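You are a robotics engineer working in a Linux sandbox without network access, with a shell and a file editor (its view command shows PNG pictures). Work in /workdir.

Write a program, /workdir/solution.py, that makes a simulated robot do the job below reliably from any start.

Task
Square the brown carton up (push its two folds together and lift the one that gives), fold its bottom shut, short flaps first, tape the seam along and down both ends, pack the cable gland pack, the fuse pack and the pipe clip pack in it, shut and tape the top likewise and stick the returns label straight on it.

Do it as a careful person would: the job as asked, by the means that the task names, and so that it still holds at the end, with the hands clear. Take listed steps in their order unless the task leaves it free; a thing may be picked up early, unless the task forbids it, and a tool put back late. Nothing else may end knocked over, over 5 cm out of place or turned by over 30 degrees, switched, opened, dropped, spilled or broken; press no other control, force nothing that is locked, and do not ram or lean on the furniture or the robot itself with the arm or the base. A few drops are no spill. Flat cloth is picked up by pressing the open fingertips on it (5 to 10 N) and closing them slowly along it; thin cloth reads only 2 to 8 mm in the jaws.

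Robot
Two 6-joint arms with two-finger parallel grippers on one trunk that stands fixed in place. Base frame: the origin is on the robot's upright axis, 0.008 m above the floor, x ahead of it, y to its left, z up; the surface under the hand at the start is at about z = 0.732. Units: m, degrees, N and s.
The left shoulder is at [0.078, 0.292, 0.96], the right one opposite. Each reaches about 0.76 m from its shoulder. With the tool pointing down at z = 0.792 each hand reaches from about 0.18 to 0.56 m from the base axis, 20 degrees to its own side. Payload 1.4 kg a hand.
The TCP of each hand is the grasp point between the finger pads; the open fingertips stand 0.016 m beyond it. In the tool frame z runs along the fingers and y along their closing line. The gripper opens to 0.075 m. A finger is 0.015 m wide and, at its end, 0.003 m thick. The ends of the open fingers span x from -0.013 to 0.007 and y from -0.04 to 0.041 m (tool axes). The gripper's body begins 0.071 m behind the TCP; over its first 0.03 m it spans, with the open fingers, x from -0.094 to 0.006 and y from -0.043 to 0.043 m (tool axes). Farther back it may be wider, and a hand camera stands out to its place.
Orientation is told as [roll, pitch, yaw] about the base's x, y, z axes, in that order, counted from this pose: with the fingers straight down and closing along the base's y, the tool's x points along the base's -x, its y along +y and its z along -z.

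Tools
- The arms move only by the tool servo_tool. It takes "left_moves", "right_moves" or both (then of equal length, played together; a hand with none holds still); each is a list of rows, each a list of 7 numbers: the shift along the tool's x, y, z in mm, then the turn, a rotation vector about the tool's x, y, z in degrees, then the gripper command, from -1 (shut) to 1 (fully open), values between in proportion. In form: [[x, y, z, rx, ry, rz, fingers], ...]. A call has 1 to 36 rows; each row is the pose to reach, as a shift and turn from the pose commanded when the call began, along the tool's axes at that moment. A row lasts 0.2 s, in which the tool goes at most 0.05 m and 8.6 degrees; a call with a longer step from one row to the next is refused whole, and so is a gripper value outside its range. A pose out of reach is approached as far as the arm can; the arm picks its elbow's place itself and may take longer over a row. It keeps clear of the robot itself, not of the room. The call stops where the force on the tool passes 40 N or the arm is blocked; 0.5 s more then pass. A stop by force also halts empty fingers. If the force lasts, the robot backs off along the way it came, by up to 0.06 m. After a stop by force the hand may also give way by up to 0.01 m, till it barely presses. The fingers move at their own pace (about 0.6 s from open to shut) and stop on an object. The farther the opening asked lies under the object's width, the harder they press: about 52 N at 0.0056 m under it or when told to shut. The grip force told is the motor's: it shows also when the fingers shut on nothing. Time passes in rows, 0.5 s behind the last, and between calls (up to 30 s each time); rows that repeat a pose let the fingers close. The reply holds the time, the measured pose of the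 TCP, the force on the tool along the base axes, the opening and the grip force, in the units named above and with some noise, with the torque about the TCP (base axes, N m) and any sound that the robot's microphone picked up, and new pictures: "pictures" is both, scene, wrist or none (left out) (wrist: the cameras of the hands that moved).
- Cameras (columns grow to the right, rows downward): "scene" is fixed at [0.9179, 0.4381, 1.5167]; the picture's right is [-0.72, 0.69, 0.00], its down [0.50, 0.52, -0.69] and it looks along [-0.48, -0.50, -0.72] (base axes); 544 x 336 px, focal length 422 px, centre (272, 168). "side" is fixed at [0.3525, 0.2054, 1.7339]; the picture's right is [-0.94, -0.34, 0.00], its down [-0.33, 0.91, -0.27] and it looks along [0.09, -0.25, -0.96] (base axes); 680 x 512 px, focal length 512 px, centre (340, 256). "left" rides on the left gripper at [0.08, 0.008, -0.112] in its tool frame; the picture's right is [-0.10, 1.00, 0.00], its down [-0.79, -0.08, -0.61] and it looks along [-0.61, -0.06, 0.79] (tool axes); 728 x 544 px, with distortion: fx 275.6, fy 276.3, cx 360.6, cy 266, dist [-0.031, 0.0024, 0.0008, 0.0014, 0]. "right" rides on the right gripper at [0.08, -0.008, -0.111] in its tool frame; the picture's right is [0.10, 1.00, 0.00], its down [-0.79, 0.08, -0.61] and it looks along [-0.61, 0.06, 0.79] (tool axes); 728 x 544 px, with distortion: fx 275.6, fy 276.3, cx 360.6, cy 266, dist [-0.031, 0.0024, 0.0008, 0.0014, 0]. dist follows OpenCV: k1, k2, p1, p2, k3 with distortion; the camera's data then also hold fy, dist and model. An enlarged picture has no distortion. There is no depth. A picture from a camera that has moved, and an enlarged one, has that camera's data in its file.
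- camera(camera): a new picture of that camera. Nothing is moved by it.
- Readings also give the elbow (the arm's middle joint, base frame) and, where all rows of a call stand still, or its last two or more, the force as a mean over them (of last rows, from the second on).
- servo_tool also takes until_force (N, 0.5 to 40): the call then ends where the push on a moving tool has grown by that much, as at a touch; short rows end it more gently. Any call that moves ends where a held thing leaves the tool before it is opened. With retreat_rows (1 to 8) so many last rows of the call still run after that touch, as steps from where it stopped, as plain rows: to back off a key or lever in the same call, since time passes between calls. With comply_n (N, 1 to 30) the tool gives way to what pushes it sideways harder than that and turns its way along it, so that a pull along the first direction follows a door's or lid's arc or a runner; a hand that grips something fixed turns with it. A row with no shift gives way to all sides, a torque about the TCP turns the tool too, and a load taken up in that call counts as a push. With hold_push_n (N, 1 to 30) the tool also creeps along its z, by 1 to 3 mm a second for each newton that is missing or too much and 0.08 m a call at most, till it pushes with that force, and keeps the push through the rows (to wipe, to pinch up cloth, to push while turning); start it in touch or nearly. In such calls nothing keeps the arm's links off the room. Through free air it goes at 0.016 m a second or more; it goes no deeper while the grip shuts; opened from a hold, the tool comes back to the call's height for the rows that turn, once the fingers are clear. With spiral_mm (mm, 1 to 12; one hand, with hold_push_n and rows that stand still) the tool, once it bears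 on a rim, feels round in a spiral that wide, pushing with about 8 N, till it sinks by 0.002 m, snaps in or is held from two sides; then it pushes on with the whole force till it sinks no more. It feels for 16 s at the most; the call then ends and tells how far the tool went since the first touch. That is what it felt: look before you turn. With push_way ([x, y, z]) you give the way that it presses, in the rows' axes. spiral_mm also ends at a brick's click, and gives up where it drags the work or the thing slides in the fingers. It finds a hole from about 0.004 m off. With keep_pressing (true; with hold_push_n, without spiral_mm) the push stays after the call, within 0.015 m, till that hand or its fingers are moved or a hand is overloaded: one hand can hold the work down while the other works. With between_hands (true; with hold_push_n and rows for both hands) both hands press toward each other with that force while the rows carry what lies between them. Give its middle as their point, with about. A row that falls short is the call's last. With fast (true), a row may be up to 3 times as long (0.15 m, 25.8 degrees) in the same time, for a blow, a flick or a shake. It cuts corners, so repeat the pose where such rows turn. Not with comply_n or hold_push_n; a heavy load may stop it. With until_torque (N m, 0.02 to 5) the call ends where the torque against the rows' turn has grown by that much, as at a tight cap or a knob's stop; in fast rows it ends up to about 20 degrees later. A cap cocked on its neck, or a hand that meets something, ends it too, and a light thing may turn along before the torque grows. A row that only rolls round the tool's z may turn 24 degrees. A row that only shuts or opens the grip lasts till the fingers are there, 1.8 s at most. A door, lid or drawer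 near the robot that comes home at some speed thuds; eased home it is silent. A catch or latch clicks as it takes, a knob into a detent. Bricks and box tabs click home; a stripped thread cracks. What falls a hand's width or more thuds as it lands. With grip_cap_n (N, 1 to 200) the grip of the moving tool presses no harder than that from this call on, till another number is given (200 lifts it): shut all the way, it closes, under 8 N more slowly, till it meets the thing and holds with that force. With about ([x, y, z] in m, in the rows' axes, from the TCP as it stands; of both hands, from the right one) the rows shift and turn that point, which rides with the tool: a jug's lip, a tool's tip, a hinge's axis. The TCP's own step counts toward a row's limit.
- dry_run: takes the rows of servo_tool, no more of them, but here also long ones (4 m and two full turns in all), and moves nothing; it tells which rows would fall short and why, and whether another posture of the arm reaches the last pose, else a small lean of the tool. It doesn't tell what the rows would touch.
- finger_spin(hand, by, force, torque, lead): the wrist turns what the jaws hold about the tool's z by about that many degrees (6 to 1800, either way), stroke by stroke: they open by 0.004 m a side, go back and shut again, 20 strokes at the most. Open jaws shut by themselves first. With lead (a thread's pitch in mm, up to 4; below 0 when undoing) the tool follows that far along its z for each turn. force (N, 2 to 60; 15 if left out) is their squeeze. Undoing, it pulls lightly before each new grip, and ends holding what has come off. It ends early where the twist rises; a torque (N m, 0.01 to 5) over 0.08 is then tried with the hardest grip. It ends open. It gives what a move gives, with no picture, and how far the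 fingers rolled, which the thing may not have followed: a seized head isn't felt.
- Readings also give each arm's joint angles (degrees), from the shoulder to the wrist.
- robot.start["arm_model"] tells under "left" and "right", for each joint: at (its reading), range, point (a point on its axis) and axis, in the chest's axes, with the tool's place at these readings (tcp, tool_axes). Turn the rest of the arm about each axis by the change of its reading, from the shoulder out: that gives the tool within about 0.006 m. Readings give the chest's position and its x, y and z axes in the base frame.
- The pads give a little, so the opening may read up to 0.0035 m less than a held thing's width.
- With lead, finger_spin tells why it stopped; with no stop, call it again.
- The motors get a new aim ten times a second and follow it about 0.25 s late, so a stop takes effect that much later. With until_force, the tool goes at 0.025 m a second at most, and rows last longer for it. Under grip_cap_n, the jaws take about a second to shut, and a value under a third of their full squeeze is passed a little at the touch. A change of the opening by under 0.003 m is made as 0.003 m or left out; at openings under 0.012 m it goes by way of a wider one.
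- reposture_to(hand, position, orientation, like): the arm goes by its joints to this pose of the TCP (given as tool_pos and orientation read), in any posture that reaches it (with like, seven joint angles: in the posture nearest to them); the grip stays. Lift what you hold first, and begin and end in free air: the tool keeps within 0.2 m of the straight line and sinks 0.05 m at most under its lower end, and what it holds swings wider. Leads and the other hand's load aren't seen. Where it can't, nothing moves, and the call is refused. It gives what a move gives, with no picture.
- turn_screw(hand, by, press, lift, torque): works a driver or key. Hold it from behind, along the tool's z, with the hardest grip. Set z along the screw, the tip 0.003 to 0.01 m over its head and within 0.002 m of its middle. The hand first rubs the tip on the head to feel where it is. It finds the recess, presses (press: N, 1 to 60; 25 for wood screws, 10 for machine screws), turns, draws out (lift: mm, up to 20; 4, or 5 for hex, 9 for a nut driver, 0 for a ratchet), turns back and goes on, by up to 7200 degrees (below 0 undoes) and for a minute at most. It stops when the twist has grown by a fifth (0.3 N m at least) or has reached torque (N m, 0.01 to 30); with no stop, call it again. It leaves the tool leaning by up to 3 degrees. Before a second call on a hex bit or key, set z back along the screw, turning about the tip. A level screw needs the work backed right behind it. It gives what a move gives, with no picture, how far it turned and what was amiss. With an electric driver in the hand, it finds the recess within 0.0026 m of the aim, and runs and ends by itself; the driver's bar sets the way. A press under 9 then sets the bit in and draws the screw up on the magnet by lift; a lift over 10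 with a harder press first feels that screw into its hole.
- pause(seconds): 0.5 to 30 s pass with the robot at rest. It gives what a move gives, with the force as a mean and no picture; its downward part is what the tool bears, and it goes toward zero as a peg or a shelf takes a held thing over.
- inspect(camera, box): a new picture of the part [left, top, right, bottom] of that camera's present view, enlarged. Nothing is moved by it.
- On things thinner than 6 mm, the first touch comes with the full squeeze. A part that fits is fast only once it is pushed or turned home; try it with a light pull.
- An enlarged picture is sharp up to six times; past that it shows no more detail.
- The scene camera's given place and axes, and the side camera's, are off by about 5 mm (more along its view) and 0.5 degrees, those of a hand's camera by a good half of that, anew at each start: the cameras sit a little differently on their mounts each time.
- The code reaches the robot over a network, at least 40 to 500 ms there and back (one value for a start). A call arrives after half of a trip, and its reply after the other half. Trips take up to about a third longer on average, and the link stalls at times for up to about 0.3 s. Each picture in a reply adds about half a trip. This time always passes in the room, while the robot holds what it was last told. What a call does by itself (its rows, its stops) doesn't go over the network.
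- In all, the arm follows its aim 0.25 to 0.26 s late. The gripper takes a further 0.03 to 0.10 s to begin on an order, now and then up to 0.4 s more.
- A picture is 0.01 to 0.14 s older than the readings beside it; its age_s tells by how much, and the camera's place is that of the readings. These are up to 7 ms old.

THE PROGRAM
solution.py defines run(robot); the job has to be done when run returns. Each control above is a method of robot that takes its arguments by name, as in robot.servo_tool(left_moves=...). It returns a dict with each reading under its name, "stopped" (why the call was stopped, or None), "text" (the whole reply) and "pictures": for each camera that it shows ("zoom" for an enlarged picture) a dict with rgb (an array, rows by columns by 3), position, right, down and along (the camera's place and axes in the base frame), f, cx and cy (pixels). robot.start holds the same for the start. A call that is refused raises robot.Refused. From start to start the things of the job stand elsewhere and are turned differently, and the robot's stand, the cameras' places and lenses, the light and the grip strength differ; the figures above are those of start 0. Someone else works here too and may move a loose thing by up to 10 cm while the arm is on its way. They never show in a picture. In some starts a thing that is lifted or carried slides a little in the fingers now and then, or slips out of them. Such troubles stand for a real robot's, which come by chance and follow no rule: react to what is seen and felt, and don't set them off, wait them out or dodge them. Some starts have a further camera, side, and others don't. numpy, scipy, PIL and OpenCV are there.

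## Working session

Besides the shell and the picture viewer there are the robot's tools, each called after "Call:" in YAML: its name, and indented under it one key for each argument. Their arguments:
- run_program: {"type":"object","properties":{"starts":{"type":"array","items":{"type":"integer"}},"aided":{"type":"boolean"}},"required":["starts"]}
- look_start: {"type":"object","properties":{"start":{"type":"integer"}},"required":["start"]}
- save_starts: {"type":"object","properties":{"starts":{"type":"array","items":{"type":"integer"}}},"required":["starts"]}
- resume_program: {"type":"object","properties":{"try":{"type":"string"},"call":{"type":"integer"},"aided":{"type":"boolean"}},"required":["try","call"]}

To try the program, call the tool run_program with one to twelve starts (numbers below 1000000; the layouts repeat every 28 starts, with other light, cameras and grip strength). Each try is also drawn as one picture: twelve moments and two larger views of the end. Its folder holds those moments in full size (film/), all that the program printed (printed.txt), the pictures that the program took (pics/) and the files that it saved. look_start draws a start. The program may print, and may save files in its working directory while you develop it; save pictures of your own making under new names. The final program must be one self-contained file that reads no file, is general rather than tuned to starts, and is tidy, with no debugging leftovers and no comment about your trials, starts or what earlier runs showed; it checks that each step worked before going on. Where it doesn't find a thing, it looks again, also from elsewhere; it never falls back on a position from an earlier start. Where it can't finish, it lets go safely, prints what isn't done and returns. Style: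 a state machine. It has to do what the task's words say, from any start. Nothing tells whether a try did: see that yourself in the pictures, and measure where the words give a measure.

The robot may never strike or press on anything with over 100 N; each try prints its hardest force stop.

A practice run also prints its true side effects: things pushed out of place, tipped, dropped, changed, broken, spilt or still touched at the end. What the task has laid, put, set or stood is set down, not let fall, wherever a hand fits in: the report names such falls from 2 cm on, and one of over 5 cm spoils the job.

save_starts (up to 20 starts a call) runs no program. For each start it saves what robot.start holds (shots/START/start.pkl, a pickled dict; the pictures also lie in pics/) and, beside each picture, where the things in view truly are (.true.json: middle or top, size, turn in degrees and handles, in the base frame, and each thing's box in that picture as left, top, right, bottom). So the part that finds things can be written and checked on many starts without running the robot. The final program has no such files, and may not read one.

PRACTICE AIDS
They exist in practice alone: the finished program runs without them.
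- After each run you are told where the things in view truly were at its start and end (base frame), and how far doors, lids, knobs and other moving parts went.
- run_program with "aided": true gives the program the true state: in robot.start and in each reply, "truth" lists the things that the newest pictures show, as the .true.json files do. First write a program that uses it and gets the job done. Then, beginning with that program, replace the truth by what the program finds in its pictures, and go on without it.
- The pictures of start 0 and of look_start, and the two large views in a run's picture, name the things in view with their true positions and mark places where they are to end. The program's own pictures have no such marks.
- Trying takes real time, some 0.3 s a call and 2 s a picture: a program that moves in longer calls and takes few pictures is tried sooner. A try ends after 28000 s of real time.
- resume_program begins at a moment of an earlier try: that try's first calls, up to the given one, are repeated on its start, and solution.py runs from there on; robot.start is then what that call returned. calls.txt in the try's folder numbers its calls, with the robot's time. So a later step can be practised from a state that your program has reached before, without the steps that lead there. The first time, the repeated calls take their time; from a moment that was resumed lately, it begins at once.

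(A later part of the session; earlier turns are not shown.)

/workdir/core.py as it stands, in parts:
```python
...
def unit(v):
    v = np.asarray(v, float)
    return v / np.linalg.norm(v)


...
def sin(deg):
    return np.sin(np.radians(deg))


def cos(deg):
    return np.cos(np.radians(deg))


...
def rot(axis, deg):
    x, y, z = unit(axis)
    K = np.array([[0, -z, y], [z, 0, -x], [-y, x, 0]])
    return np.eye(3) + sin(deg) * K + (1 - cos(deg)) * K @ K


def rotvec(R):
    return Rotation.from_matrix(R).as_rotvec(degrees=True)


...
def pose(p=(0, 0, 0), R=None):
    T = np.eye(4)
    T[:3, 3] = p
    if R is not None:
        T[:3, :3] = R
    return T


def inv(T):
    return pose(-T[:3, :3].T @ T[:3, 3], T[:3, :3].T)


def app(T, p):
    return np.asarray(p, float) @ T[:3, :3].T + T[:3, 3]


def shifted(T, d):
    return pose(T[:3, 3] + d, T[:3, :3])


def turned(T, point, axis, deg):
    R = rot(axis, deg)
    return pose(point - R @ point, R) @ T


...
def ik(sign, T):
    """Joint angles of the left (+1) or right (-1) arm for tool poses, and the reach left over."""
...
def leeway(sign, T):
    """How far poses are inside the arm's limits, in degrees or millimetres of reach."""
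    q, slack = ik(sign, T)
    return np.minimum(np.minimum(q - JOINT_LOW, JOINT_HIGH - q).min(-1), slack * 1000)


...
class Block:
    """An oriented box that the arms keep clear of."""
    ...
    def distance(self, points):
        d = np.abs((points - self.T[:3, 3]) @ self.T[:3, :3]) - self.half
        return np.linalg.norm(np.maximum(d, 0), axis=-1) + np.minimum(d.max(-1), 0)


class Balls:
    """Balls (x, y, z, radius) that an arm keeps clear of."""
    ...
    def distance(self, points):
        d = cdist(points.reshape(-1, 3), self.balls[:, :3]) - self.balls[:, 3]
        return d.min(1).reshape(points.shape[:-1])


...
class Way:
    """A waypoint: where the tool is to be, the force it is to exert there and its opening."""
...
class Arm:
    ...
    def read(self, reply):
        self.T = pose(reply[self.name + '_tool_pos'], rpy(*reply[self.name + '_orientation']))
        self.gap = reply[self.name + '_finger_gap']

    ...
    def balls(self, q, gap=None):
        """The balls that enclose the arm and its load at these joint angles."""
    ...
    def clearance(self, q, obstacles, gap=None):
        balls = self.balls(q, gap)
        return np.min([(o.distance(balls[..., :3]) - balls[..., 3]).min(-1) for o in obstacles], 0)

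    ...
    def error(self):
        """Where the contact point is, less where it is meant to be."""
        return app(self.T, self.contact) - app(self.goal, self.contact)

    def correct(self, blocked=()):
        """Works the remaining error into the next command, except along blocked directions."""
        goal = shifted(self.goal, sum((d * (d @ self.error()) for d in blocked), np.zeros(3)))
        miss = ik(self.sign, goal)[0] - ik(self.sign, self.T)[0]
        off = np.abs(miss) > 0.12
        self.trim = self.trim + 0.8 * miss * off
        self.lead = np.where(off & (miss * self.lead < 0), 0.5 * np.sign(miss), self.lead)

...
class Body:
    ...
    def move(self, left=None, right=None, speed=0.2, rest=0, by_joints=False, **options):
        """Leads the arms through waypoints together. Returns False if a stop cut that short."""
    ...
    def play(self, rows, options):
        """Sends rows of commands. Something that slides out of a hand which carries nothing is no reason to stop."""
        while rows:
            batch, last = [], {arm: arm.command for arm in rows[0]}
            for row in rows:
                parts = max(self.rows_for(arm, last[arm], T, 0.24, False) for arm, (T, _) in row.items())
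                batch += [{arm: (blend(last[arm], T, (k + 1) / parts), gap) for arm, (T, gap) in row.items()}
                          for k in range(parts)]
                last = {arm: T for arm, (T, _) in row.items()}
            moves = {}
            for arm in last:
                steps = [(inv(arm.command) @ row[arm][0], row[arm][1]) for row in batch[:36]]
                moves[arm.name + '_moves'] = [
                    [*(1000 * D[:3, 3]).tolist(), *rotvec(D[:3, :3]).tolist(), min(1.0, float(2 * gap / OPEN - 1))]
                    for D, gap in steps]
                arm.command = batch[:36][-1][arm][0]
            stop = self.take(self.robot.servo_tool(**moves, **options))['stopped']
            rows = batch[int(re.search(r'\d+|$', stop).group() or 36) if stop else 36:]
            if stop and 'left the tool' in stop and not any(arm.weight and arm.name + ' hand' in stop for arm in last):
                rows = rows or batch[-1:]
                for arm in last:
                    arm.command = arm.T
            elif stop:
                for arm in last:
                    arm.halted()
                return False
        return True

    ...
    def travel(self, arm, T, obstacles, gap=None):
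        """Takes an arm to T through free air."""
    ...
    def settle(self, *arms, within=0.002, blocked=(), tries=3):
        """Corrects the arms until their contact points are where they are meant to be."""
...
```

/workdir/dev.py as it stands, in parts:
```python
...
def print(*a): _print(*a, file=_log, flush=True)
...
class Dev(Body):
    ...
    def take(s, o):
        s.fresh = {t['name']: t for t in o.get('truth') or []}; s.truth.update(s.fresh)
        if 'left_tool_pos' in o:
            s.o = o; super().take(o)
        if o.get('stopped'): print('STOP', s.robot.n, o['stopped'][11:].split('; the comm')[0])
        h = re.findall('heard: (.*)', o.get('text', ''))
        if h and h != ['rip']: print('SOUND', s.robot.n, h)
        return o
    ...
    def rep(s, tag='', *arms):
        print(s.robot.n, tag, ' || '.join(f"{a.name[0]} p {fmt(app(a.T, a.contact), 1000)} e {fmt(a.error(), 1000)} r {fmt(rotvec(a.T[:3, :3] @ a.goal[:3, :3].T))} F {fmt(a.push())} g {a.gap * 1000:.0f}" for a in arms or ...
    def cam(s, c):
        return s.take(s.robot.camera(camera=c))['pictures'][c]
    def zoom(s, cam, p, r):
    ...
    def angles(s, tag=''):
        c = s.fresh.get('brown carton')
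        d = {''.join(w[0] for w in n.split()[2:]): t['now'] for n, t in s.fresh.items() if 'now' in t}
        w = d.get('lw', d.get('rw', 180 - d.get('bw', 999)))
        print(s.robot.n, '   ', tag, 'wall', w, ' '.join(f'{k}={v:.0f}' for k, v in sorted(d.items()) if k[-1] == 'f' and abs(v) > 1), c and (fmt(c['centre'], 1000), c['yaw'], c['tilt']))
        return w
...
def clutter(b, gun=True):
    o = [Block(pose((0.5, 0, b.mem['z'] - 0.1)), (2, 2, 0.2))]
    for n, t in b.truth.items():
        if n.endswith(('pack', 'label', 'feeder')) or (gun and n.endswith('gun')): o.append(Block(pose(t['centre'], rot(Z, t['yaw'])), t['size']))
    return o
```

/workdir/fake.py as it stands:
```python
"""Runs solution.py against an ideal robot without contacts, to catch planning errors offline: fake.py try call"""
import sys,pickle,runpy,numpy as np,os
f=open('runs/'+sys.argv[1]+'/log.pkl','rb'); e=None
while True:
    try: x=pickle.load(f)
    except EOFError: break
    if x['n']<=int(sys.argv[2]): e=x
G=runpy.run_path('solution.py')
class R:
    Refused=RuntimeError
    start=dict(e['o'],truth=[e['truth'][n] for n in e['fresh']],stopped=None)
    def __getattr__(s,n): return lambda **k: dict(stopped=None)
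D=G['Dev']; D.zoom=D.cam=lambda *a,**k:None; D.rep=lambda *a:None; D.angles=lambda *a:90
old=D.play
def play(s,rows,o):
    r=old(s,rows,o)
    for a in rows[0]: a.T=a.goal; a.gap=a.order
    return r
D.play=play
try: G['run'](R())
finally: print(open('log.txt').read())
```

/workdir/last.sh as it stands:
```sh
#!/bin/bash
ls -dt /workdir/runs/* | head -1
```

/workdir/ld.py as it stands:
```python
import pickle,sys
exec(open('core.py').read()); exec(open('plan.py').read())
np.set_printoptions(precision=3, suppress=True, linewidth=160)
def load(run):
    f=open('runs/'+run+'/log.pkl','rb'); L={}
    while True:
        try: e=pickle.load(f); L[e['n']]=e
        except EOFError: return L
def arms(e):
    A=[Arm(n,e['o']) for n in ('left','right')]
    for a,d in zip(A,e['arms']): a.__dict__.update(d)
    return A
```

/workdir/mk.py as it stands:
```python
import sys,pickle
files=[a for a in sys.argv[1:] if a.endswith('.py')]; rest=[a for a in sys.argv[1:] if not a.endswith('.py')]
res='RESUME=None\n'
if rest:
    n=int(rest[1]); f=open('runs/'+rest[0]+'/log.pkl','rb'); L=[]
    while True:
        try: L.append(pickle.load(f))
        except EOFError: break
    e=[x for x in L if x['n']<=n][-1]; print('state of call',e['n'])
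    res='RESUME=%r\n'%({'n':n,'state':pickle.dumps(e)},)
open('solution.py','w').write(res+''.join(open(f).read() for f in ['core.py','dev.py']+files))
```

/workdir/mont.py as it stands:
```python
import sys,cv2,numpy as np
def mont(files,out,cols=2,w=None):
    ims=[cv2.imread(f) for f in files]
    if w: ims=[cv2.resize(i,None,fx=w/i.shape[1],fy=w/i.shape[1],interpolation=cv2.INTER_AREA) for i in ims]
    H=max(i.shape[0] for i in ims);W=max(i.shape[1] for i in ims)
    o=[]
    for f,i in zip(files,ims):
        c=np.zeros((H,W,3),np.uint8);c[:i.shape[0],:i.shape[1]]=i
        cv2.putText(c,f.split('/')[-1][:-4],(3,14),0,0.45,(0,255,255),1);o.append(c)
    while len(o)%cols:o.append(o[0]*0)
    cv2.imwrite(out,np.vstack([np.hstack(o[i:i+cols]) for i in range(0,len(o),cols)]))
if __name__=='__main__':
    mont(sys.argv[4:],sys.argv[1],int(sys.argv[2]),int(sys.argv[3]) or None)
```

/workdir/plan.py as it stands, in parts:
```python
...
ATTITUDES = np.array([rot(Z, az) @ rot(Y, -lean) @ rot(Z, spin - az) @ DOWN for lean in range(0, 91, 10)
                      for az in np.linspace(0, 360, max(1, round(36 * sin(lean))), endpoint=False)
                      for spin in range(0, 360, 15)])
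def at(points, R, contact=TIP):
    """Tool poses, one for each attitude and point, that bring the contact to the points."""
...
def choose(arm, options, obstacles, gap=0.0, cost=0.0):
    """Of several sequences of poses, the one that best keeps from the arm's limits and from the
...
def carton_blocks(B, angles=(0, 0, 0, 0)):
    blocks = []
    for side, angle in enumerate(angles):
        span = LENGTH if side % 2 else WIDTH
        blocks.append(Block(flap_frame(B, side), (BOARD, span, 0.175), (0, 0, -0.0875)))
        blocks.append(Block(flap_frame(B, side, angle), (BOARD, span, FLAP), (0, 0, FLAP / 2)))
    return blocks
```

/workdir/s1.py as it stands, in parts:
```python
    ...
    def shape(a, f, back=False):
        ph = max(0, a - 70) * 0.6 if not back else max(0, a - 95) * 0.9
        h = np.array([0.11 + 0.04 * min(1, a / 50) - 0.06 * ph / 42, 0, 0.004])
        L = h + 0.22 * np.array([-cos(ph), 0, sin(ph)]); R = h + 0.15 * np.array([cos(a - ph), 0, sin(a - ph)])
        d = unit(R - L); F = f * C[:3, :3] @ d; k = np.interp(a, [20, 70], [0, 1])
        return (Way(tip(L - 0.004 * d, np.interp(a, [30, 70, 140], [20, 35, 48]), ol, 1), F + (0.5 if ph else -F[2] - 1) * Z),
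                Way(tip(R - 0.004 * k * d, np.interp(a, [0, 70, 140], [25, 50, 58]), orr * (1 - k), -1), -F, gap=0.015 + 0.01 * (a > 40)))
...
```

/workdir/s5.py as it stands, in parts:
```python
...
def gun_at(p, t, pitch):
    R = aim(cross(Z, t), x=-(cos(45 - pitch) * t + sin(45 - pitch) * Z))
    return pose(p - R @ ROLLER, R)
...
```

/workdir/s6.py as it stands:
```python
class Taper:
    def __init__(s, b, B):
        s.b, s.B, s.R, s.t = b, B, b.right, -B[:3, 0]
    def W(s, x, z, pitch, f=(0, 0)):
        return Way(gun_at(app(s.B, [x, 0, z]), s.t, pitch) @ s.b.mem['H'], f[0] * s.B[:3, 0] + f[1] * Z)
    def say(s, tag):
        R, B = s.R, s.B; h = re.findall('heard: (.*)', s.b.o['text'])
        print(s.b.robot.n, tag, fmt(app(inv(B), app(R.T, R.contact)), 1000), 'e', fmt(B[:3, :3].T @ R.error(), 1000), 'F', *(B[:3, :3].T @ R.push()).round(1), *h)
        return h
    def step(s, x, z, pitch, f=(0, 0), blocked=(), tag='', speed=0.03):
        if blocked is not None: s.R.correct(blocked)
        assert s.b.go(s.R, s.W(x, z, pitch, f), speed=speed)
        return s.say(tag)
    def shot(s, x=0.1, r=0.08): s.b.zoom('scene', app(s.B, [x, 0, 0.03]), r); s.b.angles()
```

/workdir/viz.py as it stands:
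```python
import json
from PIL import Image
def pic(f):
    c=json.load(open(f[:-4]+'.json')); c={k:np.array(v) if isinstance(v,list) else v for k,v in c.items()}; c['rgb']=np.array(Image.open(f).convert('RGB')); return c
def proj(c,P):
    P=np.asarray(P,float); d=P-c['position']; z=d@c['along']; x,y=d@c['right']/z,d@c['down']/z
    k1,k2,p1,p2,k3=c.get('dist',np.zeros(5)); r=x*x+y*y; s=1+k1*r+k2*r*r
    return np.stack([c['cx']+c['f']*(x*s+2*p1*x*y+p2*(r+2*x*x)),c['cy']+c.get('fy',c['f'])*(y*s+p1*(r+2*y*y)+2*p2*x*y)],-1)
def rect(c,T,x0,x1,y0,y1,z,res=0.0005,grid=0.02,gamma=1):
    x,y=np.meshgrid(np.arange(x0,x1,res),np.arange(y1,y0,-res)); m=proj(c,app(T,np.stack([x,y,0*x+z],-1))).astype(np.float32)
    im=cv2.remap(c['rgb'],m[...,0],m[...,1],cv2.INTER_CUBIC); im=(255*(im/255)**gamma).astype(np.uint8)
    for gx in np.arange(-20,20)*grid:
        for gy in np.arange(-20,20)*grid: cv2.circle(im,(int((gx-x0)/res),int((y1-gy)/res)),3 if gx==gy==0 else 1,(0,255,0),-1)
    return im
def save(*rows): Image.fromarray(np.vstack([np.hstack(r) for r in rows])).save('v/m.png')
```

```bash
cd /workdir
python3 - <<'E'
s=open('core.py').read()
s=s.replace("""            stop = self.take(self.robot.servo_tool(**moves, **options))['stopped']
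""","""            reply = self.take(self.robot.servo_tool(**moves, **options))
            stop = reply['stopped'] or ('would meet' in reply['text'] and 'the arms are in each other\\'s way')
""")
open('core.py','w').write(s)
s=open('dev.py').read()
s=s.replace("        h = re.findall","        for k in o:\n            if 'out of reach' in k: print('SHORT', s.robot.n, k[:5], str(o[k])[-90:])\n        h = re.findall")
open('dev.py','w').write(s)
s=open('fake.py').read()
s=s.replace("dict(stopped=None)","dict(stopped=None,text='')")
open('fake.py','w').write(s)
exec(open('ld.py').read()); exec(open('s5.py').read())
e=load('050_start22')[165]; L,R=arms(e); B=e['mem']['B']; H=e['mem']['H']; B0=B@pose([0.004, -0.002, -0.008])
for p0 in (3,-3):
  bb=np.array([R.balls(ik(-1,gun_at(app(B,[x,0,z]),-B[:3,0],p)@H)[0]) for x,z,p in ((-0.105, 0.07, -18), (-0.13, 0.06, p0-3), (-0.126, 0.0, p0), (-0.135, 0.0, -30))])
  hand,gun=Balls(bb[:,:48].reshape(-1,4)),Balls(bb[:,48:].reshape(-1,4))
  for pt in ([-0.1,0.065,0.055],[-0.09,0.08,-0.1],[-0.09,0.08,0.0]):
    T=at([app(B0,pt)],ATTITUDES)[:,0]; T=T[leeway(1,T)>5]; q=ik(1,T)[0]
    b=np.delete(L.balls(q,0),[0,1,10,11],-2); c=np.min([(o.distance(b[...,:3])-b[...,3]).min(-1) for o in carton_blocks(B0,(90,)*4)+[Block(pose((0.5,0,0.64)),(2,2,0.2))]],0)
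    s=np.minimum(np.minimum(L.clearance(q,[hand],0)-0.037,L.clearance(q,[gun],0)),np.where(c>-0.003,1,-1)); k=s.argmax(); print(p0,pt,s[k].round(3),T[k,:3,2],T[k,:3,0])
E
```

```text
3 [-0.1, 0.065, 0.055] -0.029 [-0.044 -0.865 -0.5  ] [-0.477 -0.421  0.771]
3 [-0.09, 0.08, -0.1] -0.016 [-0.381 -0.778 -0.5  ] [-0.903  0.198  0.381]
3 [-0.09, 0.08, 0.0] -0.025 [-0.381 -0.778 -0.5  ] [-0.683 -0.127  0.719]
-3 [-0.1, 0.065, 0.055] -0.024 [-0.219 -0.96  -0.174] [-0.324 -0.096  0.941]
-3 [-0.09, 0.08, -0.1] -0.003 [-0.219 -0.96  -0.174] [-0.973  0.229 -0.037]
-3 [-0.09, 0.08, 0.0] -0.017 [-0.419 -0.841 -0.342] [ 0.263 -0.473  0.841]
```

```bash
cd /workdir && cat > e9.py <<'E'
def run(robot):
    b = Dev(robot); L, R = b.arms; B = b.mem['B']; T = Taper(b, B); t = T.t
    def go(x, z, p, v=0.03):
        if 'snap' in ''.join(T.step(x, z, p, blocked=None, tag=(p, v), speed=v)):
            T.step(-0.17, 0.1, -15); b.zoom('left', app(B, [-0.13, 0, 0.05]), 0.08); b.angles(); return True
    if go(-0.14, 0.075, -5) or go(-0.145, 0.02, -5) or go(-0.145, 0.02, -25): return
    for x in (-0.138, -0.134, -0.13, -0.126):
        if go(x, 0.02, -25): return
        b.angles()
    b.zoom('left', app(B, [-0.13, 0, 0.05]), 0.08)
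    if go(-0.145, 0.02, -25) or go(-0.14, 0.08, -5): return
    for v in (0.1, 0.24):
        for p in (0, -20, -35, -50):
            if go(-0.12, 0.08, p) or go(-0.165, 0.08, p, v): return
E
python3 mk.py plan.py s2.py s5.py s6.py e9.py 050_start22 168 && python3 fake.py 050_start22 168 | grep -c .
```

```text
state of call 165
25
```

Call:
resume_program:
  try: "050_start22"
  call: 168
  aided: true

```text
start 22: the program crashed; ended at 476 s after 13 calls; force stops 0; side effects: pk gun is still touched; picture: runs/052_start22/film.png
truly, at the start (base frame, m): brown carton middle [0.388, 0.018, 0.744], turned -83.0 degrees; cable gland pack middle [0.334, 0.222, 0.762], turned -67.0 degrees; brown carton inside top [0.344, 0.013, 0.821], turned -83.0 degrees; fuse pack middle [0.437, 0.199, 0.752], turned -172.0 degrees; pipe clip pack middle [0.287, 0.366, 0.761], turned -46.0 degrees; returns label middle [0.553, 0.252, 0.817], turned -97.0 degrees; brown carton front bottom flap middle [0.3, 0.008, 0.744], turned to 0.0 degrees (shut 90.0, open 0.0); brown carton left bottom flap middle [0.299, 0.043, 0.751], turned to 0.0 degrees (shut 90.0, open 0.0); brown carton back bottom flap middle [0.318, -0.141, 0.753], turned to 0.0 degrees (shut 90.0, open 0.0); brown carton right bottom flap middle [0.326, -0.176, 0.747], turned to -0.0 degrees (shut 90.0, open 0.0); brown carton left wall middle [0.384, 0.053, 0.751], turned to 2.0 degrees (shut 90.0, open 0.0); brown carton back wall middle [0.406, -0.13, 0.753], turned to 178.0 degrees (shut 90.0, open 0.0); brown carton right wall middle [0.411, -0.166, 0.747], turned to 2.0 degrees (shut 90.0, open 0.0); brown carton front top flap middle [0.476, 0.029, 0.744], turned to 0.0 degrees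 (shut 90.0, open 0.0); brown carton left top flap middle [0.468, 0.064, 0.751], turned to 0.0 degrees (shut 90.0, open 0.0); brown carton back top flap middle [0.494, -0.12, 0.753], turned to 0.0 degrees (shut 90.0, open 0.0)
truly, at the end (base frame, m): brown carton middle [0.322, -0.126, 0.869], turned -69.0 degrees; cable gland pack middle [0.334, 0.222, 0.762], turned -67.0 degrees; brown carton inside top [0.393, -0.099, 0.913], turned -69.0 degrees; fuse pack middle [0.437, 0.199, 0.752], turned -172.0 degrees; pipe clip pack middle [0.287, 0.366, 0.761], turned -46.0 degrees; returns label middle [0.553, 0.252, 0.817], turned -97.0 degrees; blue tape gun middle [0.32, 0.115, 1.09], turned -70.0 degrees; brown carton left wall middle [0.355, 0.003, 0.869], turned to 87.4 degrees (shut 90.0, open 0.0); brown carton left top flap middle [0.355, 0.003, 0.784], turned to -0.0 degrees (shut 90.0, open 0.0); label feeder middle [0.579, 0.249, 0.78], turned -97.0 degrees; brown carton left bottom flap middle [0.367, -0.033, 0.916], turned to 90.0 degrees (shut 90.0, open 0.0); brown carton back wall middle [0.467, -0.077, 0.869], turned to 92.6 degrees (shut 90.0, open 0.0); brown carton back bottom flap middle [0.432, -0.091, 0.919], turned to 90.3 degrees (shut 90.0, open 0.0); brown carton front bottom flap middle [0.357, -0.112, 0.92], turned to 89.9 degrees (shut 90.0, open 0.0); brown carton back top flap middle [0.467, -0.078, 0.78], turned to 0.6 degrees (shut 90.0, open 0.0); brown carton front top flap middle [0.322, -0.125, 0.78], turned to 1.2 degrees (shut 90.0, open 0.0)
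truly, parts that move: brown carton front bottom flap turns from 90 (shut) to 0 (open) degrees: 0 at the start, 0 to 89.9 on the way, 89.9 at the end; brown carton left bottom flap turns from 90 (shut) to 0 (open) degrees: 0 at the start, 0 to 90 on the way, 90 at the end; brown carton back bottom flap turns from 90 (shut) to 0 (open) degrees: 0 at the start, 0 to 90.3 on the way, 90.3 at the end; brown carton right bottom flap turns from 90 (shut) to 0 (open) degrees: -0 at the start, -0 to 90 on the way, 90 at the end; brown carton left wall turns from 90 (shut) to 0 (open) degrees: 2 at the start, 2 to 87.4 on the way, 87.4 at the end; brown carton back wall turns from 90 (shut) to 0 (open) degrees: 178 at the start, 92.6 to 178 on the way, 92.6 at the end; brown carton right wall turns from 90 (shut) to 0 (open) degrees: 2 at the start, 2 to 2 on the way, 2 at the end; brown carton front top flap turns from 90 (shut) to 0 (open) degrees: 0 at the start, 0 to 1.2 on the way, 1.2 at the end
Traceback (most recent call last):
  File "solution.py", line 682, in run
    if go(-0.12, 0.08, p) or go(-0.165, 0.08, p, v): return
                             ~~^^^^^^^^^^^^^^^^^^^^
  File "solution.py", line 672, in go
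    if 'snap' in ''.join(T.step(x, z, p, blocked=None, tag=(p, v), speed=v)):
                         ~~~~~~^^^^^^^^^^^^^^^^^^^^^^^^^^^^^^^^^^^^^^^^^^^^
  File "solution.py", line 666, in step
    assert s.b.go(s.R, s.W(x, z, pitch, f), speed=speed)
           ~~~~~~^^^^^^^^^^^^^^^^^^^^^^^^^^^^^^^^^^^^^^^
AssertionError
```

```bash
cd /workdir && cat $(./last.sh)/log.txt | cut -c1-250; python3 mont.py v/m.png 2 500 $(ls $(./last.sh)/pics/*zoom.png | tail -2)
```

```text
169 (-5, 0.03) -138,-0,76 e 2,-0,1 F -0.4 -0.4 1.4
170 (-5, 0.03) -144,1,20 e 1,1,-0 F -0.0 -0.3 -0.1
171 (-25, 0.03) -151,3,21 e -6,3,1 F 0.2 1.0 -1.7
172 (-25, 0.03) -142,1,20 e -4,1,-0 F 0.3 0.8 -1.1
172      wall 87.4 bbf=90 fbf=90 lbf=90 rbf=90 ('319,-118,869', -70.0, 90)
173 (-25, 0.03) -142,1,21 e -8,1,1 F 0.6 1.2 -1.4
173      wall 87.4 bbf=90 fbf=90 lbf=90 rbf=90 ('319,-119,869', -70.0, 90)
174 (-25, 0.03) -137,2,20 e -7,2,0 F 0.5 0.4 -0.4
174      wall 87.4 bbf=90 fbf=90 lbf=90 rbf=90 ('321,-123,869', -69.0, 90)
175 (-25, 0.03) -134,2,20 e -8,2,0 F 0.6 0.6 -0.5
175      wall 87.4 bbf=90 fbf=90 lbf=90 rbf=90 ('322,-126,869', -69.0, 90)
178 (-25, 0.03) -147,-0,19 e -2,-0,-1 F 0.2 -0.5 -0.0
179 (-5, 0.03) -137,-2,81 e 3,-2,1 F 0.0 -0.2 0.2
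180 (0, 0.03) -122,-0,80 e -2,-0,-0 F -0.3 0.8 1.5
SHORT 181 right row 3 (row 3: the arm would meet the other arm; short by 0.005 m and 0.0 degrees)
```

View /workdir/v/m.png

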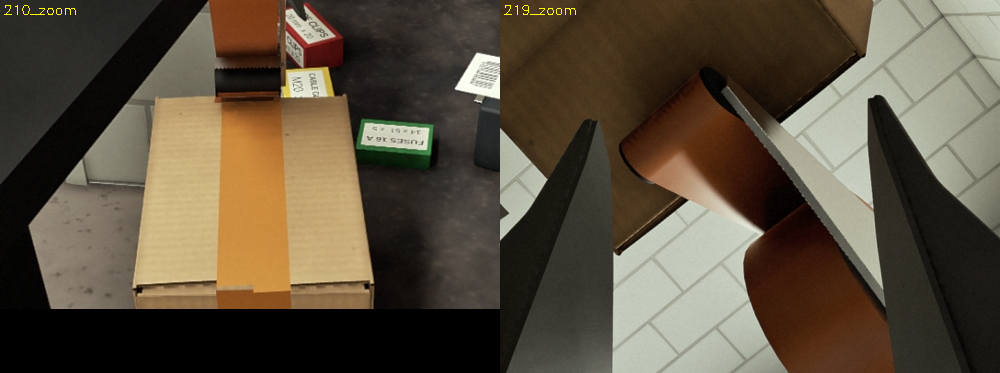

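```bash
cd /workdir && cat > e9.py <<'E'
def run(robot):
    b = Dev(robot); L, R = b.arms; B = b.mem['B']; T = Taper(b, B); off = pose([-0.004, 0.002, 0.008]); B0 = B @ inv(off)
    B1 = shifted(turned(B0, app(B0, [0.06, 0, 0]), Z, 27), [0.0, -0.03, 0]); T1 = Taper(b, B1 @ off)
    O = clutter(b, False) + carton_blocks(B0, (90,) * 4)
    bb = np.array([R.balls(ik(-1, T1.W(*w).T)[0]) for w in ((-0.105, 0.07, -18), (-0.13, 0.06, 0), (-0.126, 0.0, 3), (-0.135, 0.0, -30))]); bb[:, :48, 3] += 0.02
    P = choose(L, at([app(B1, [-0.09, 0.06, 0.047 + u]) for u in (0.015, 0)], ATTITUDES), [carton_blocks(B1, (90,) * 4) + [Balls(bb.reshape(-1, 4))]] * 2, 0)
    T.step(-0.07, 0.085, -30)
    P0 = at([app(B0, [-0.09, 0.06, 0.047 + u]) for u in (0.025, 0)], P[0][:3, :3])
    b.travel(L, P0[0], O, 0); b.settle(L); b.go(L, [P0[1], Way(P0[1], -3 * Z)], speed=0.04, rest=2)
    b.move(Way(P[1], -2 * Z + 2 * unit(P[1][:3, 3] - P0[1][:3, 3])), T1.W(-0.07, 0.085, -30), speed=0.04); b.rep('', L); b.angles()
    b.go(L, Way(shifted(L.goal, L.error() * [1, 1, 0]), -12 * Z)); b.angles()
    c = b.truth['brown carton']; B = pose(c['centre'], rot(Z, c['yaw'])) @ pose([0, 0.077, 0]) @ off; b.mem['B'] = B; T = Taper(b, B); t = T.t
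    for x, z, p in ((-0.11, 0.07, -15), (-0.122, 0.068, -8), (-0.132, 0.06, 0), (-0.132, 0.045, 3)): T.step(x, z, p)
    T.step(-0.126, 0.044, 3, (2, 0), [t])
    for z in np.arange(0.044, -0.002, -0.009): T.step(-0.126, z, 3, (5.5, 0), [t])
    b.angles()
    for p in range(-2, -36, -4):
        x = -0.114 - max(0.012, 0.026 * sin(45 - p) - 0.012 * cos(45 - p))
        if 'snap' in ''.join(T.step(x, z, p, (5.5, 0), [t], tag=p)): break
    else:
        for f in (7, 9):
            if 'snap' in ''.join(T.step(x, z, p, (f, 0), [t], tag=f)): break
    T.step(x, z, p, (0, 0), [t]); T.step(x - 0.03, z, -15); b.angles()
    b.cam('left')
E
python3 mk.py plan.py s2.py s5.py s6.py e9.py 050_start22 168 && python3 fake.py 050_start22 168 | grep '!!\|choose'
```

```text
state of call 165
choose left free 31 room 0.86 z [-0.22 -0.61 -0.77] x [-0.96  0.28  0.05]
```

Call:
resume_program:
  try: "050_start22"
  call: 168
  aided: true

```text
start 22: the program crashed; ended at 474 s after 7 calls; force stops 0; side effects: pk carton back bottom is still touched; pk gun is still touched; picture: runs/053_start22/film.png
truly, at the start (base frame, m): brown carton middle [0.388, 0.018, 0.744], turned -83.0 degrees; cable gland pack middle [0.334, 0.222, 0.762], turned -67.0 degrees; brown carton inside top [0.344, 0.013, 0.821], turned -83.0 degrees; fuse pack middle [0.437, 0.199, 0.752], turned -172.0 degrees; pipe clip pack middle [0.287, 0.366, 0.761], turned -46.0 degrees; returns label middle [0.553, 0.252, 0.817], turned -97.0 degrees; brown carton front bottom flap middle [0.3, 0.008, 0.744], turned to 0.0 degrees (shut 90.0, open 0.0); brown carton left bottom flap middle [0.299, 0.043, 0.751], turned to 0.0 degrees (shut 90.0, open 0.0); brown carton back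 bottom flap middle [0.318, -0.141, 0.753], turned to 0.0 degrees (shut 90.0, open 0.0); brown carton right bottom flap middle [0.326, -0.176, 0.747], turned to -0.0 degrees (shut 90.0, open 0.0); brown carton left wall middle [0.384, 0.053, 0.751], turned to 2.0 degrees (shut 90.0, open 0.0); brown carton back wall middle [0.406, -0.13, 0.753], turned to 178.0 degrees (shut 90.0, open 0.0); brown carton right wall middle [0.411, -0.166, 0.747], turned to 2.0 degrees (shut 90.0, open 0.0); brown carton front top flap middle [0.476, 0.029, 0.744], turned to 0.0 degrees (shut 90.0, open 0.0); brown carton left top flap middle [0.468, 0.064, 0.751], turned to 0.0 degrees (shut 90.0, open 0.0); brown carton back top flap middle [0.494, -0.12, 0.753], turned to 0.0 degrees (shut 90.0, open 0.0)
truly, at the end (base frame, m): brown carton middle [0.258, -0.175, 0.866], turned -65.0 degrees; cable gland pack middle [0.334, 0.222, 0.762], turned -67.0 degrees; brown carton inside top [0.325, -0.142, 0.913], turned -65.0 degrees; fuse pack middle [0.437, 0.199, 0.752], turned -172.0 degrees; pipe clip pack middle [0.287, 0.366, 0.761], turned -46.0 degrees; returns label middle [0.553, 0.252, 0.817], turned -97.0 degrees; blue tape gun middle [0.27, -0.01, 1.085], turned -66.0 degrees; brown carton left bottom flap middle [0.294, -0.079, 0.913], turned to 89.9 degrees (shut 90.0, open 0.0); brown carton left wall middle [0.281, -0.045, 0.866], turned to 87.4 degrees (shut 90.0, open 0.0); brown carton back bottom flap middle [0.363, -0.132, 0.921], turned to 90.2 degrees (shut 90.0, open 0.0); brown carton back wall middle [0.399, -0.116, 0.872], turned to 92.6 degrees (shut 90.0, open 0.0); brown carton front bottom flap middle [0.29, -0.159, 0.918], turned to 89.9 degrees (shut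 90.0, open 0.0); brown carton left top flap middle [0.285, -0.045, 0.781], turned to -0.0 degrees (shut 90.0, open 0.0); brown carton back top flap middle [0.404, -0.117, 0.783], turned to -1.7 degrees (shut 90.0, open 0.0); brown carton right bottom flap middle [0.359, -0.211, 0.918], turned to 89.9 degrees (shut 90.0, open 0.0); brown carton right wall middle [0.376, -0.247, 0.872], turned to 87.4 degrees (shut 90.0, open 0.0)
truly, parts that move: brown carton front bottom flap turns from 90 (shut) to 0 (open) degrees: 0 at the start, 0 to 89.9 on the way, 89.9 at the end; brown carton left bottom flap turns from 90 (shut) to 0 (open) degrees: 0 at the start, 0 to 90 on the way, 89.9 at the end; brown carton back bottom flap turns from 90 (shut) to 0 (open) degrees: 0 at the start, 0 to 90.3 on the way, 90.2 at the end; brown carton right bottom flap turns from 90 (shut) to 0 (open) degrees: -0 at the start, -0 to 90 on the way, 89.9 at the end; brown carton left wall turns from 90 (shut) to 0 (open) degrees: 2 at the start, 2 to 87.4 on the way, 87.4 at the end; brown carton back wall turns from 90 (shut) to 0 (open) degrees: 178 at the start, 92.6 to 178 on the way, 92.6 at the end; brown carton right wall turns from 90 (shut) to 0 (open) degrees: 2 at the start, 2 to 87.4 on the way, 87.4 at the end; brown carton front top flap turns from 90 (shut) to 0 (open) degrees: 0 at the start, 0 to 1.2 on the way, 1.2 at the end
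Traceback (most recent call last):
  File "solution.py", line 681, in run
    for x, z, p in ((-0.11, 0.07, -15), (-0.122, 0.068, -8), (-0.132, 0.06, 0), (-0.132, 0.045, 3)): T.step(x, z, p)
                                                                                                     ~~~~~~^^^^^^^^^
  File "solution.py", line 666, in step
    assert s.b.go(s.R, s.W(x, z, pitch, f), speed=speed)
           ~~~~~~^^^^^^^^^^^^^^^^^^^^^^^^^^^^^^^^^^^^^^^
AssertionError
```

```bash
cd /workdir && cat $(./last.sh)/log.txt | cut -c1-250; python3 mont.py v/m.png 1 600 $(ls $(./last.sh)/pics/*left.png | tail -1)
```

```text
choose left free 31 room 0.86 z [-0.22 -0.61 -0.77] x [-0.96  0.28  0.05]
169  -74,5,88 e -4,5,3 F 0.1 -0.2 -0.6
172  l p 341,-39,922 e -2,-3,6 r -1,1,-0 F -1,-2,-4 g 0
172      wall 87.4 bbf=90 btf=-2 fbf=90 lbf=90 rbf=90 ('258,-175,866', -65.0, 88)
173      wall 87.4 bbf=90 btf=-2 fbf=90 lbf=90 rbf=90 ('258,-175,866', -65.0, 88)
174  -110,-2,68 e -0,-2,-2 F 0.0 -0.1 0.6
SHORT 175 right row 3 (row 3: the arm would meet the other arm; short by 0.008 m and 2.0 degrees)ls: cannot access '/workdir/runs/053_start22/pics/*left.png': No such file or directory
Traceback (most recent call last):
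  File "/workdir/mont.py", line 13, in <module>
    mont(sys.argv[4:],sys.argv[1],int(sys.argv[2]),int(sys.argv[3]) or None)
    ~~~~^^^^^^^^^^^^^^^^^^^^^^^^^^^^^^^^^^^^^^^^^^^^^^^^^^^^^^^^^^^^^^^^^^^^
  File "/workdir/mont.py", line 5, in mont
    H=max(i.shape[0] for i in ims);W=max(i.shape[1] for i in ims)
ValueError: max() iterable argument is empty
```

View /workdir/v/m.png

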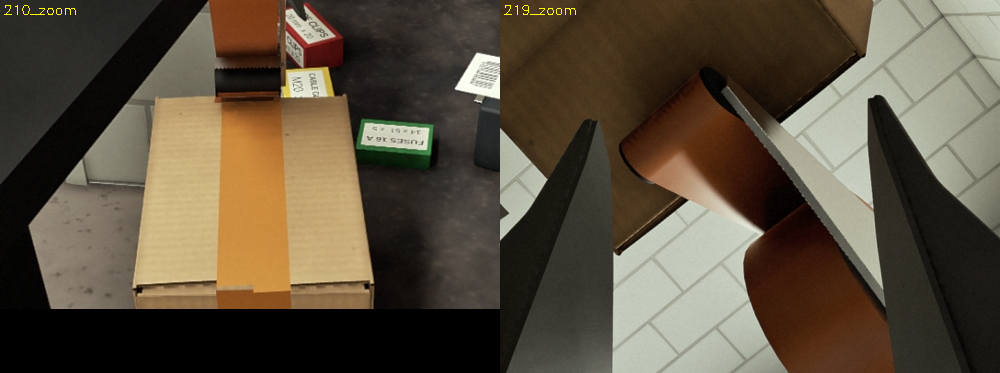

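```bash
cd /workdir
python3 - <<'E'
exec(open('ld.py').read()); exec(open('viz.py').read())
import itertools
d=json.load(open('shots/3/pics/000_left.true.json')); print(str(d)[:700])
S=np.array(list(itertools.product((-.5,.5),repeat=3)))
for s in range(0,32):
  row=[]
  for h in ('left','right','scene'):
    c=pic(f'shots/{s}/pics/000_{h}.png'); d=json.load(open(f'shots/{s}/pics/000_{h}.true.json')); d=d if isinstance(d,list) else d['things']
    H,W=c['rgb'].shape[:2]
    T=[(app(pose(t['centre'],rot(Z,t['yaw'])),S*t['size']),np.array(t['box'])) for t in d if 'size' in t and 'box' in t and (t['name'].endswith(('pack','label')) or t['name']=='brown carton')]
    T=[(P,b) for P,b in T if b[0]>1 and b[1]>1 and b[2]<W-2 and b[3]<H-2]
    if len(T)<1: row.append('-'); continue
    def res(v):
        R=Rotation.from_rotvec(v[:3],degrees=True).as_matrix(); k=dict(c,position=c['position']+v[3:]/1000,**{a:R@c[a] for a in ('right','down','along')})
        return np.concatenate([np.r_[proj(k,P).min(0),proj(k,P).max(0)]-b for P,b in T]+[v[3:]/6])
    r=least_squares(res,np.zeros(6)); row.append('%d %s %s %.1f'%(len(T),r.x[:3].round(1),r.x[3:].round(),np.abs(r.fun[:-3]).max()))
  if s<16: print(s,' | '.join(row[:2]))
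E
```

```text
{'time_s': 0.0, 'things': [{'name': 'brown carton', 'centre': [0.524, -0.245, 0.74], 'size': [0.22, 0.101, 0.004], 'yaw': -117.0, 'tilt': 0, 'foot_top_z': [0.738, 0.742], 'box': [79, 299, 93, 332]}, {'name': 'cable gland pack', 'centre': [0.476, 0.131, 0.758], 'size': [0.1, 0.054, 0.04], 'yaw': 18.0, 'tilt': 0, 'foot_top_z': [0.738, 0.778], 'box': [150, 239, 231, 309]}, {'name': 'brown carton inside', 'top': [0.484, -0.224, 0.817], 'size': [0.208, 0.138], 'yaw': -117.0}, {'name': 'fuse pack', 'centre': [0.309, -0.086, 0.748], 'size': [0.078, 0.054, 0.02], 'yaw': -89.0, 'tilt': 0, 'foot_top_z': [0.738, 0.758], 'box': [-17, 160, 37, 211]}, {'name': 'pipe clip pack', 'centre': [0.457, 0.026, 0.
0 5 [-2.9 -3.9 -0.6] [-18.  19. -18.] 18.3 | 3 [-10.8  -1.9  -1.5] [-4. 53. 65.] 27.6
1 5 [-21.    5.1   0.9] [ 22. 144.  18.] 32.6 | 3 [-2.1  0.1  1.3] [-6.  3. 14.] 5.0
2 2 [-4.3  0.9  1.3] [  3.  35. -10.] 9.9 | 4 [-1.5 -0.8 -0.9] [-28.  -8.  26.] 19.0
3 4 [-11.5  14.6 -10.4] [148. 155.   3.] 37.4 | 4 [ 3.   4.2 -2.3] [  9. -24.  -5.] 14.4
4 4 [-1.8 -4.5 -4.1] [ 11.  27. -27.] 31.7 | 3 [-0.6 -0.3  2.4] [-2. -6.  5.] 6.6
5 5 [-9.2 11.7 -6.9] [ 83. 103.   5.] 27.8 | 3 [-1.3 -1.6  3. ] [ 1. -5. -1.] 0.8
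6 5 [-8.8  1.1  0.3] [ 5. 58. 10.] 14.3 | 3 [-2.8 -1.5  2.6] [-17.  -6.  14.] 10.6
7 5 [-15.2   0.3  -5.5] [ -1. 139. -15.] 31.7 | 4 [ -9.1 -12.7  -0.5] [-80.  36.  32.] 13.6
8 5 [-3.4  6.5 -2.5] [24. 47. 38.] 25.0 | 3 [ 0.1 -2.6  5. ] [ -2. -10.  -7.] 19.7
9 5 [-9.6 -3.8 -2.4] [-20.  54.  -6.] 23.2 | 3 [-2.  -0.2  3. ] [ 1. -3. -1.] 2.5
10 5 [-7.3  2.3 -2.2] [11. 43. 23.] 6.7 | 2 [-2.3  1.9 -1.5] [5. 1. 2.] 1.3
11 5 [-4.8  1.8  0.8] [-4. 33. 28.] 23.2 | 4 [ 2.6  3.8 -1.1] [ -3. -25.  16.] 18.6
12 5 [-17.5  -2.7  -6.5] [-18. 127.  13.] 30.2 | 5 [-6.3  1.4 -2.8] [10. 17. 61.] 24.4
13 4 [-10.7  -5.1  -0.9] [-33.  65. -66.] 18.2 | 5 [-10.7  -2.7  -0.4] [-11.  41.  73.] 18.5
14 4 [-11.9   2.8  -5.6] [ 64.  81. -81.] 23.2 | 4 [-6.8  1.9  1.2] [-7.  7. 51.] 15.2
15 5 [-10.8  -3.4  -2.6] [-15.  58. -14.] 17.6 | 3 [-1.1  0.4  1.3] [1. 0. 3.] 1.1
```

```bash
cd /workdir && cat > camerr.py <<'E'
exec(open('ld.py').read()); exec(open('viz.py').read())
import itertools
S=np.array(list(itertools.product((-.5,.5),repeat=3)))
def fit(s,h,mode):
    c=pic(f'shots/{s}/pics/000_{h}.png'); d=json.load(open(f'shots/{s}/pics/000_{h}.true.json'))['things']
    if mode==0: c.pop('dist',0); c.pop('fy',0)
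    H,W=c['rgb'].shape[:2]
    T=[(app(pose(t['centre'],rot(Z,t['yaw'])),S*t['size']),np.array(t['box']),t['name']) for t in d if 'size' in t and 'box' in t and (t['name'].endswith(('pack','label')) or t['name']=='brown carton')]
    T=[(P,b,n) for P,b,n in T if b[0]>1 and b[1]>1 and b[2]<W-2 and b[3]<H-2]
    return [(n[:6],b,(np.r_[proj(c,P).min(0),proj(c,P).max(0)]-b).round()) for P,b,n in T]
for s in (0,5):
  for m in (0,1):
    print(s,m,*fit(s,'left',m),sep='\n  ')
E
python3 camerr.py | sed 's/array//g'
```

```text
0
  0
  ('brown ', ([ 90, 138, 215, 261]), ([ -9., -12.,   5.,  25.]))
  ('cable ', ([316,  81, 430, 162]), ([ 5., -2.,  4., -3.]))
  ('fuse p', ([390, 178, 457, 249]), ([-2., -2., -2., -2.]))
  ('pipe c', ([477, 152, 563, 244]), ([-4.,  1., -3., -1.]))
  ('return', ([354, 281, 435, 351]), ([-3., -4.,  3., -5.]))
0
  1
  ('brown ', ([ 90, 138, 215, 261]), ([ 2., -7.,  6., 25.]))
  ('cable ', ([316,  81, 430, 162]), ([ 6.,  0.,  3., -3.]))
  ('fuse p', ([390, 178, 457, 249]), ([-2., -2., -2., -2.]))
  ('pipe c', ([477, 152, 563, 244]), ([-5.,  2., -6., -0.]))
  ('return', ([354, 281, 435, 351]), ([-3., -4.,  3., -5.]))
5
  0
  ('brown ', ([ 33, 282,  81, 326]), ([-163.,  -10.,  -21.,    1.]))
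  ('cable ', ([ 62, 267, 156, 324]), ([-24.,  -9., -12.,  -7.]))
  ('fuse p', ([196, 289, 230, 320]), ([-10.,  -8.,  21.,  10.]))
  ('pipe c', ([163, 208, 223, 290]), ([-12.,  -8.,  -7.,  -7.]))
  ('return', ([101, 371, 171, 409]), ([-18.,  -5., -12.,  -7.]))
5
  1
  ('brown ', ([ 33, 282,  81, 326]), ([-123.,  -10.,  -10.,   -2.]))
  ('cable ', ([ 62, 267, 156, 324]), ([-10.,  -9.,  -7.,  -7.]))
  ('fuse p', ([196, 289, 230, 320]), ([-7., -8., 22.,  9.]))
  ('pipe c', ([163, 208, 223, 290]), ([-7., -7., -6., -7.]))
  ('return', ([101, 371, 171, 409]), ([ -8.,  -8.,  -7., -10.]))
```

```bash
cd /workdir && tail -22 runs/038_start22/solution.py | cut -c1-220; head -30 runs/038_start22/log.txt | cut -c1-170; grep -A8 "^def run" runs/030_start22/solution.py | cut -c1-200
```

```text
        pts = [app(flap_frame(B, side, a), [0.003, shift[arm is b.right], r]) for a in angles]
        O = [scene(a) + e for a, e in zip(angles, extra)]
        want = unit(-Z - 0.5 * flap_frame(B, side)[:3, 0])
        out = flap_frame(B, side)[:3, 0]; facing = ATTITUDES[:, :, 1] @ out
        R = ATTITUDES[np.abs(facing) > 0.7]; facing = R[:, :, 1] @ out
        options = at(pts, R); options[..., :3, 3] -= (np.sign(facing)[:, None] * R[:, :, 1])[:, None] * np.array(gaps)[:, None] / 2
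        P = choose(arm, options, O, gaps, 2 * (1 - R[:, :, 2] @ want) + 3 * (R[:, :, 0] @ out) ** 2)
        extra = [[Balls(arm.balls(ik(arm.sign, T)[0], g))] for T, g in zip(P, gaps)]
        plans[arm] = [Way(T, -min(force, a / 5) * flap_frame(B, side, a)[:3, 0], g) for T, a, g in zip(P, angles, gaps)]
    return plans, scene(angles[0])
def run(robot):
    b = Dev(robot)
    c, yaw = box_now(b); B = pose(c, rot(Z, yaw + 3)); print(c, yaw)
    A = (0, 15, 30, 45, 60, 75, 90, 105, 120, 135)
    plans, O = fold_pair(b, B, (2, 0), A, np.interp(A, [60, 105], [0.055, 0.0]), (0, 0, 0, 0), shift=(0.005, 0.005), force=4)
    for arm in (b.right, b.left): b.travel(arm, shifted(plans[arm][0].T, 0.05 * Z - arm.sign * 0.015 * B[:3, 0]), O, 0.055)
    b.move(*(shifted(arm.goal, -0.05 * Z) for arm in b.arms), speed=0.08); b.angles()
    lo = 0
    for n, t in ((7, 0.5), (7, 0.5), (7, 30), (7, 30), (9, 0.5), (9, 0.5), (9, 30), (9, 30)):
        b.move(*(plans[arm][lo:n] for arm in b.arms), speed=0.08); b.take(b.robot.pause(seconds=t)); b.angles(t); lo = 1
        b.move(*([Way(w.T, gap=w.gap) for w in plans[arm][1:n][::-1]] for arm in b.arms), speed=0.08); b.angles()
    b.take(b.robot.pause(seconds=30)); b.angles()
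[ 0.393 -0.081  0.869] -70.10456866523435
choose right free 33 room 0.09 z [ 0.25  0.43 -0.87] x [-0.43 -0.75 -0.5 ]
choose left free 28 room -0.06 z [ 0.3  -0.17 -0.94] x [-0.69 -0.71 -0.09]
33      wall 76.3  ('317,-91,869', -70.0, 90)
35     0.5 wall 89.4 bbf=-1 fbf=-1 lbf=95 rbf=101 ('323,-106,869', -73.0, 90)
36      wall 87.0 bbf=-1 fbf=-1 lbf=51 rbf=50 ('323,-110,869', -71.0, 90)
38     0.5 wall 87.7 bbf=-1 fbf=-1 lbf=91 rbf=103 ('323,-110,869', -72.0, 90)
39      wall 87.0 bbf=-1 fbf=-1 lbf=52 rbf=58 ('326,-111,869', -69.0, 90)
41     30 wall 87.7 bbf=-2 fbf=-1 lbf=94 rbf=105 ('327,-111,869', -70.0, 90)
42      wall 87.0 bbf=-1 fbf=-2 lbf=56 rbf=62 ('328,-113,869', -68.0, 90)
44     30 wall 87.5 bbf=-2 fbf=-2 lbf=95 rbf=105 ('328,-113,869', -68.0, 90)
45      wall 87.0 bbf=-1 fbf=-2 lbf=56 rbf=62 ('329,-115,869', -67.0, 90)
47     0.5 wall 87.4 bbf=-2 fbf=-2 lbf=132 rbf=130 ('329,-114,869', -68.0, 90)
48      wall 87.1 bbf=-1 fbf=-2 lbf=72 rbf=72 ('327,-111,869', -68.0, 90)
50     0.5 wall 87.1 bbf=-2 fbf=-1 lbf=135 rbf=132 ('325,-113,869', -68.0, 90)
51      wall 87.4 bbf=-1 fbf=-1 lbf=77 rbf=76 ('326,-111,869', -69.0, 90)
53     30 wall 87.0 bbf=-1 fbf=-1 lbf=136 rbf=132 ('324,-112,869', -69.0, 90)
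54      wall 87.4 bbf=-1 fbf=-1 lbf=82 rbf=79 ('323,-109,869', -70.0, 90)
56     30 wall 87.1 bbf=-1 fbf=-1 lbf=138 rbf=133 ('322,-111,869', -70.0, 90)
57      wall 87.4 bbf=-1 fbf=-1 lbf=84 rbf=80 ('322,-108,869', -70.0, 90)
58      wall 87.4 bbf=-1 fbf=-1 lbf=84 rbf=80 ('322,-108,869', -70.0, 90)
def run(robot):
    b = Dev(robot)
    c, yaw = box_now(b); B = pose(c, rot(Z, yaw + 3)); print(c, yaw)
    A = (0, 15, 30, 45, 60, 75, 90, 105, 120, 135)
    plans, O = fold_pair(b, B, (2, 0), A, np.interp(A, [60, 105], [0.055, 0.0]), (0, 0, 0, 0), shift=0.005)
    for arm in (b.right, b.left): b.travel(arm, shifted(plans[arm][0].T, 0.05 * Z - arm.sign * 0.015 * B[:3, 0]), O, 0.055)
    b.move(*(shifted(arm.goal, -0.05 * Z) for arm in b.arms), speed=0.08); b.angles()
    for i, a in enumerate(A):
        b.move(*(plans[arm][i] for arm in b.arms), speed=0.08); b.rep(a)
```

```bash
cd /workdir && cat > e10.py <<'E'
def run(robot):
    b = Dev(robot); rng = np.random.default_rng(1); out = []
    while len(out) < 250:
        p = np.array([rng.uniform(0.3, 0.5), rng.uniform(-0.2, 0.1), rng.uniform(0.85, 1.05)]); P = []
        for arm in b.arms:
            T = at(p + rng.normal(0, 0.035, 3), ATTITUDES[rng.integers(0, len(ATTITUDES), 60)])[:, 0]
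            far = T.copy(); far[:, 1, 3] += arm.sign * 0.16
            T = T[(leeway(arm.sign, T) > 15) & (leeway(arm.sign, far) > 15)]
            if len(T): P.append(T[0])
        if len(P) < 2: continue
        def d(s): return b.left.clearance(ik(1, shifted(P[0], s * Y))[0], [Balls(b.right.balls(ik(-1, shifted(P[1], -s * Y))[0]))])
        S = np.arange(0.16, 0, -0.002); D = np.array([d(s) for s in S])
        if D[0] < 0.075 or D.min() > 0.01: continue
        S = S[np.argmax(D < 0.075):][:36]; moves = {}
        for arm, T in zip(b.arms, P):
            steps = [inv(arm.command) @ shifted(T, arm.sign * s * Y) for s in S]
            moves[arm.name + '_moves'] = [[*(1000 * M[:3, 3]).tolist(), *rotvec(M[:3, :3]).tolist(), 1.0] for M in steps]
        try: r = robot.dry_run(**moves)
        except robot.Refused as e: print(e); break
        out.append((P, S, r['text']))
    pickle.dump(out, open('guard.pkl', 'wb'))
    print(out[0][2][:1500])
E
python3 mk.py plan.py e10.py
```

```text
(no output)
```

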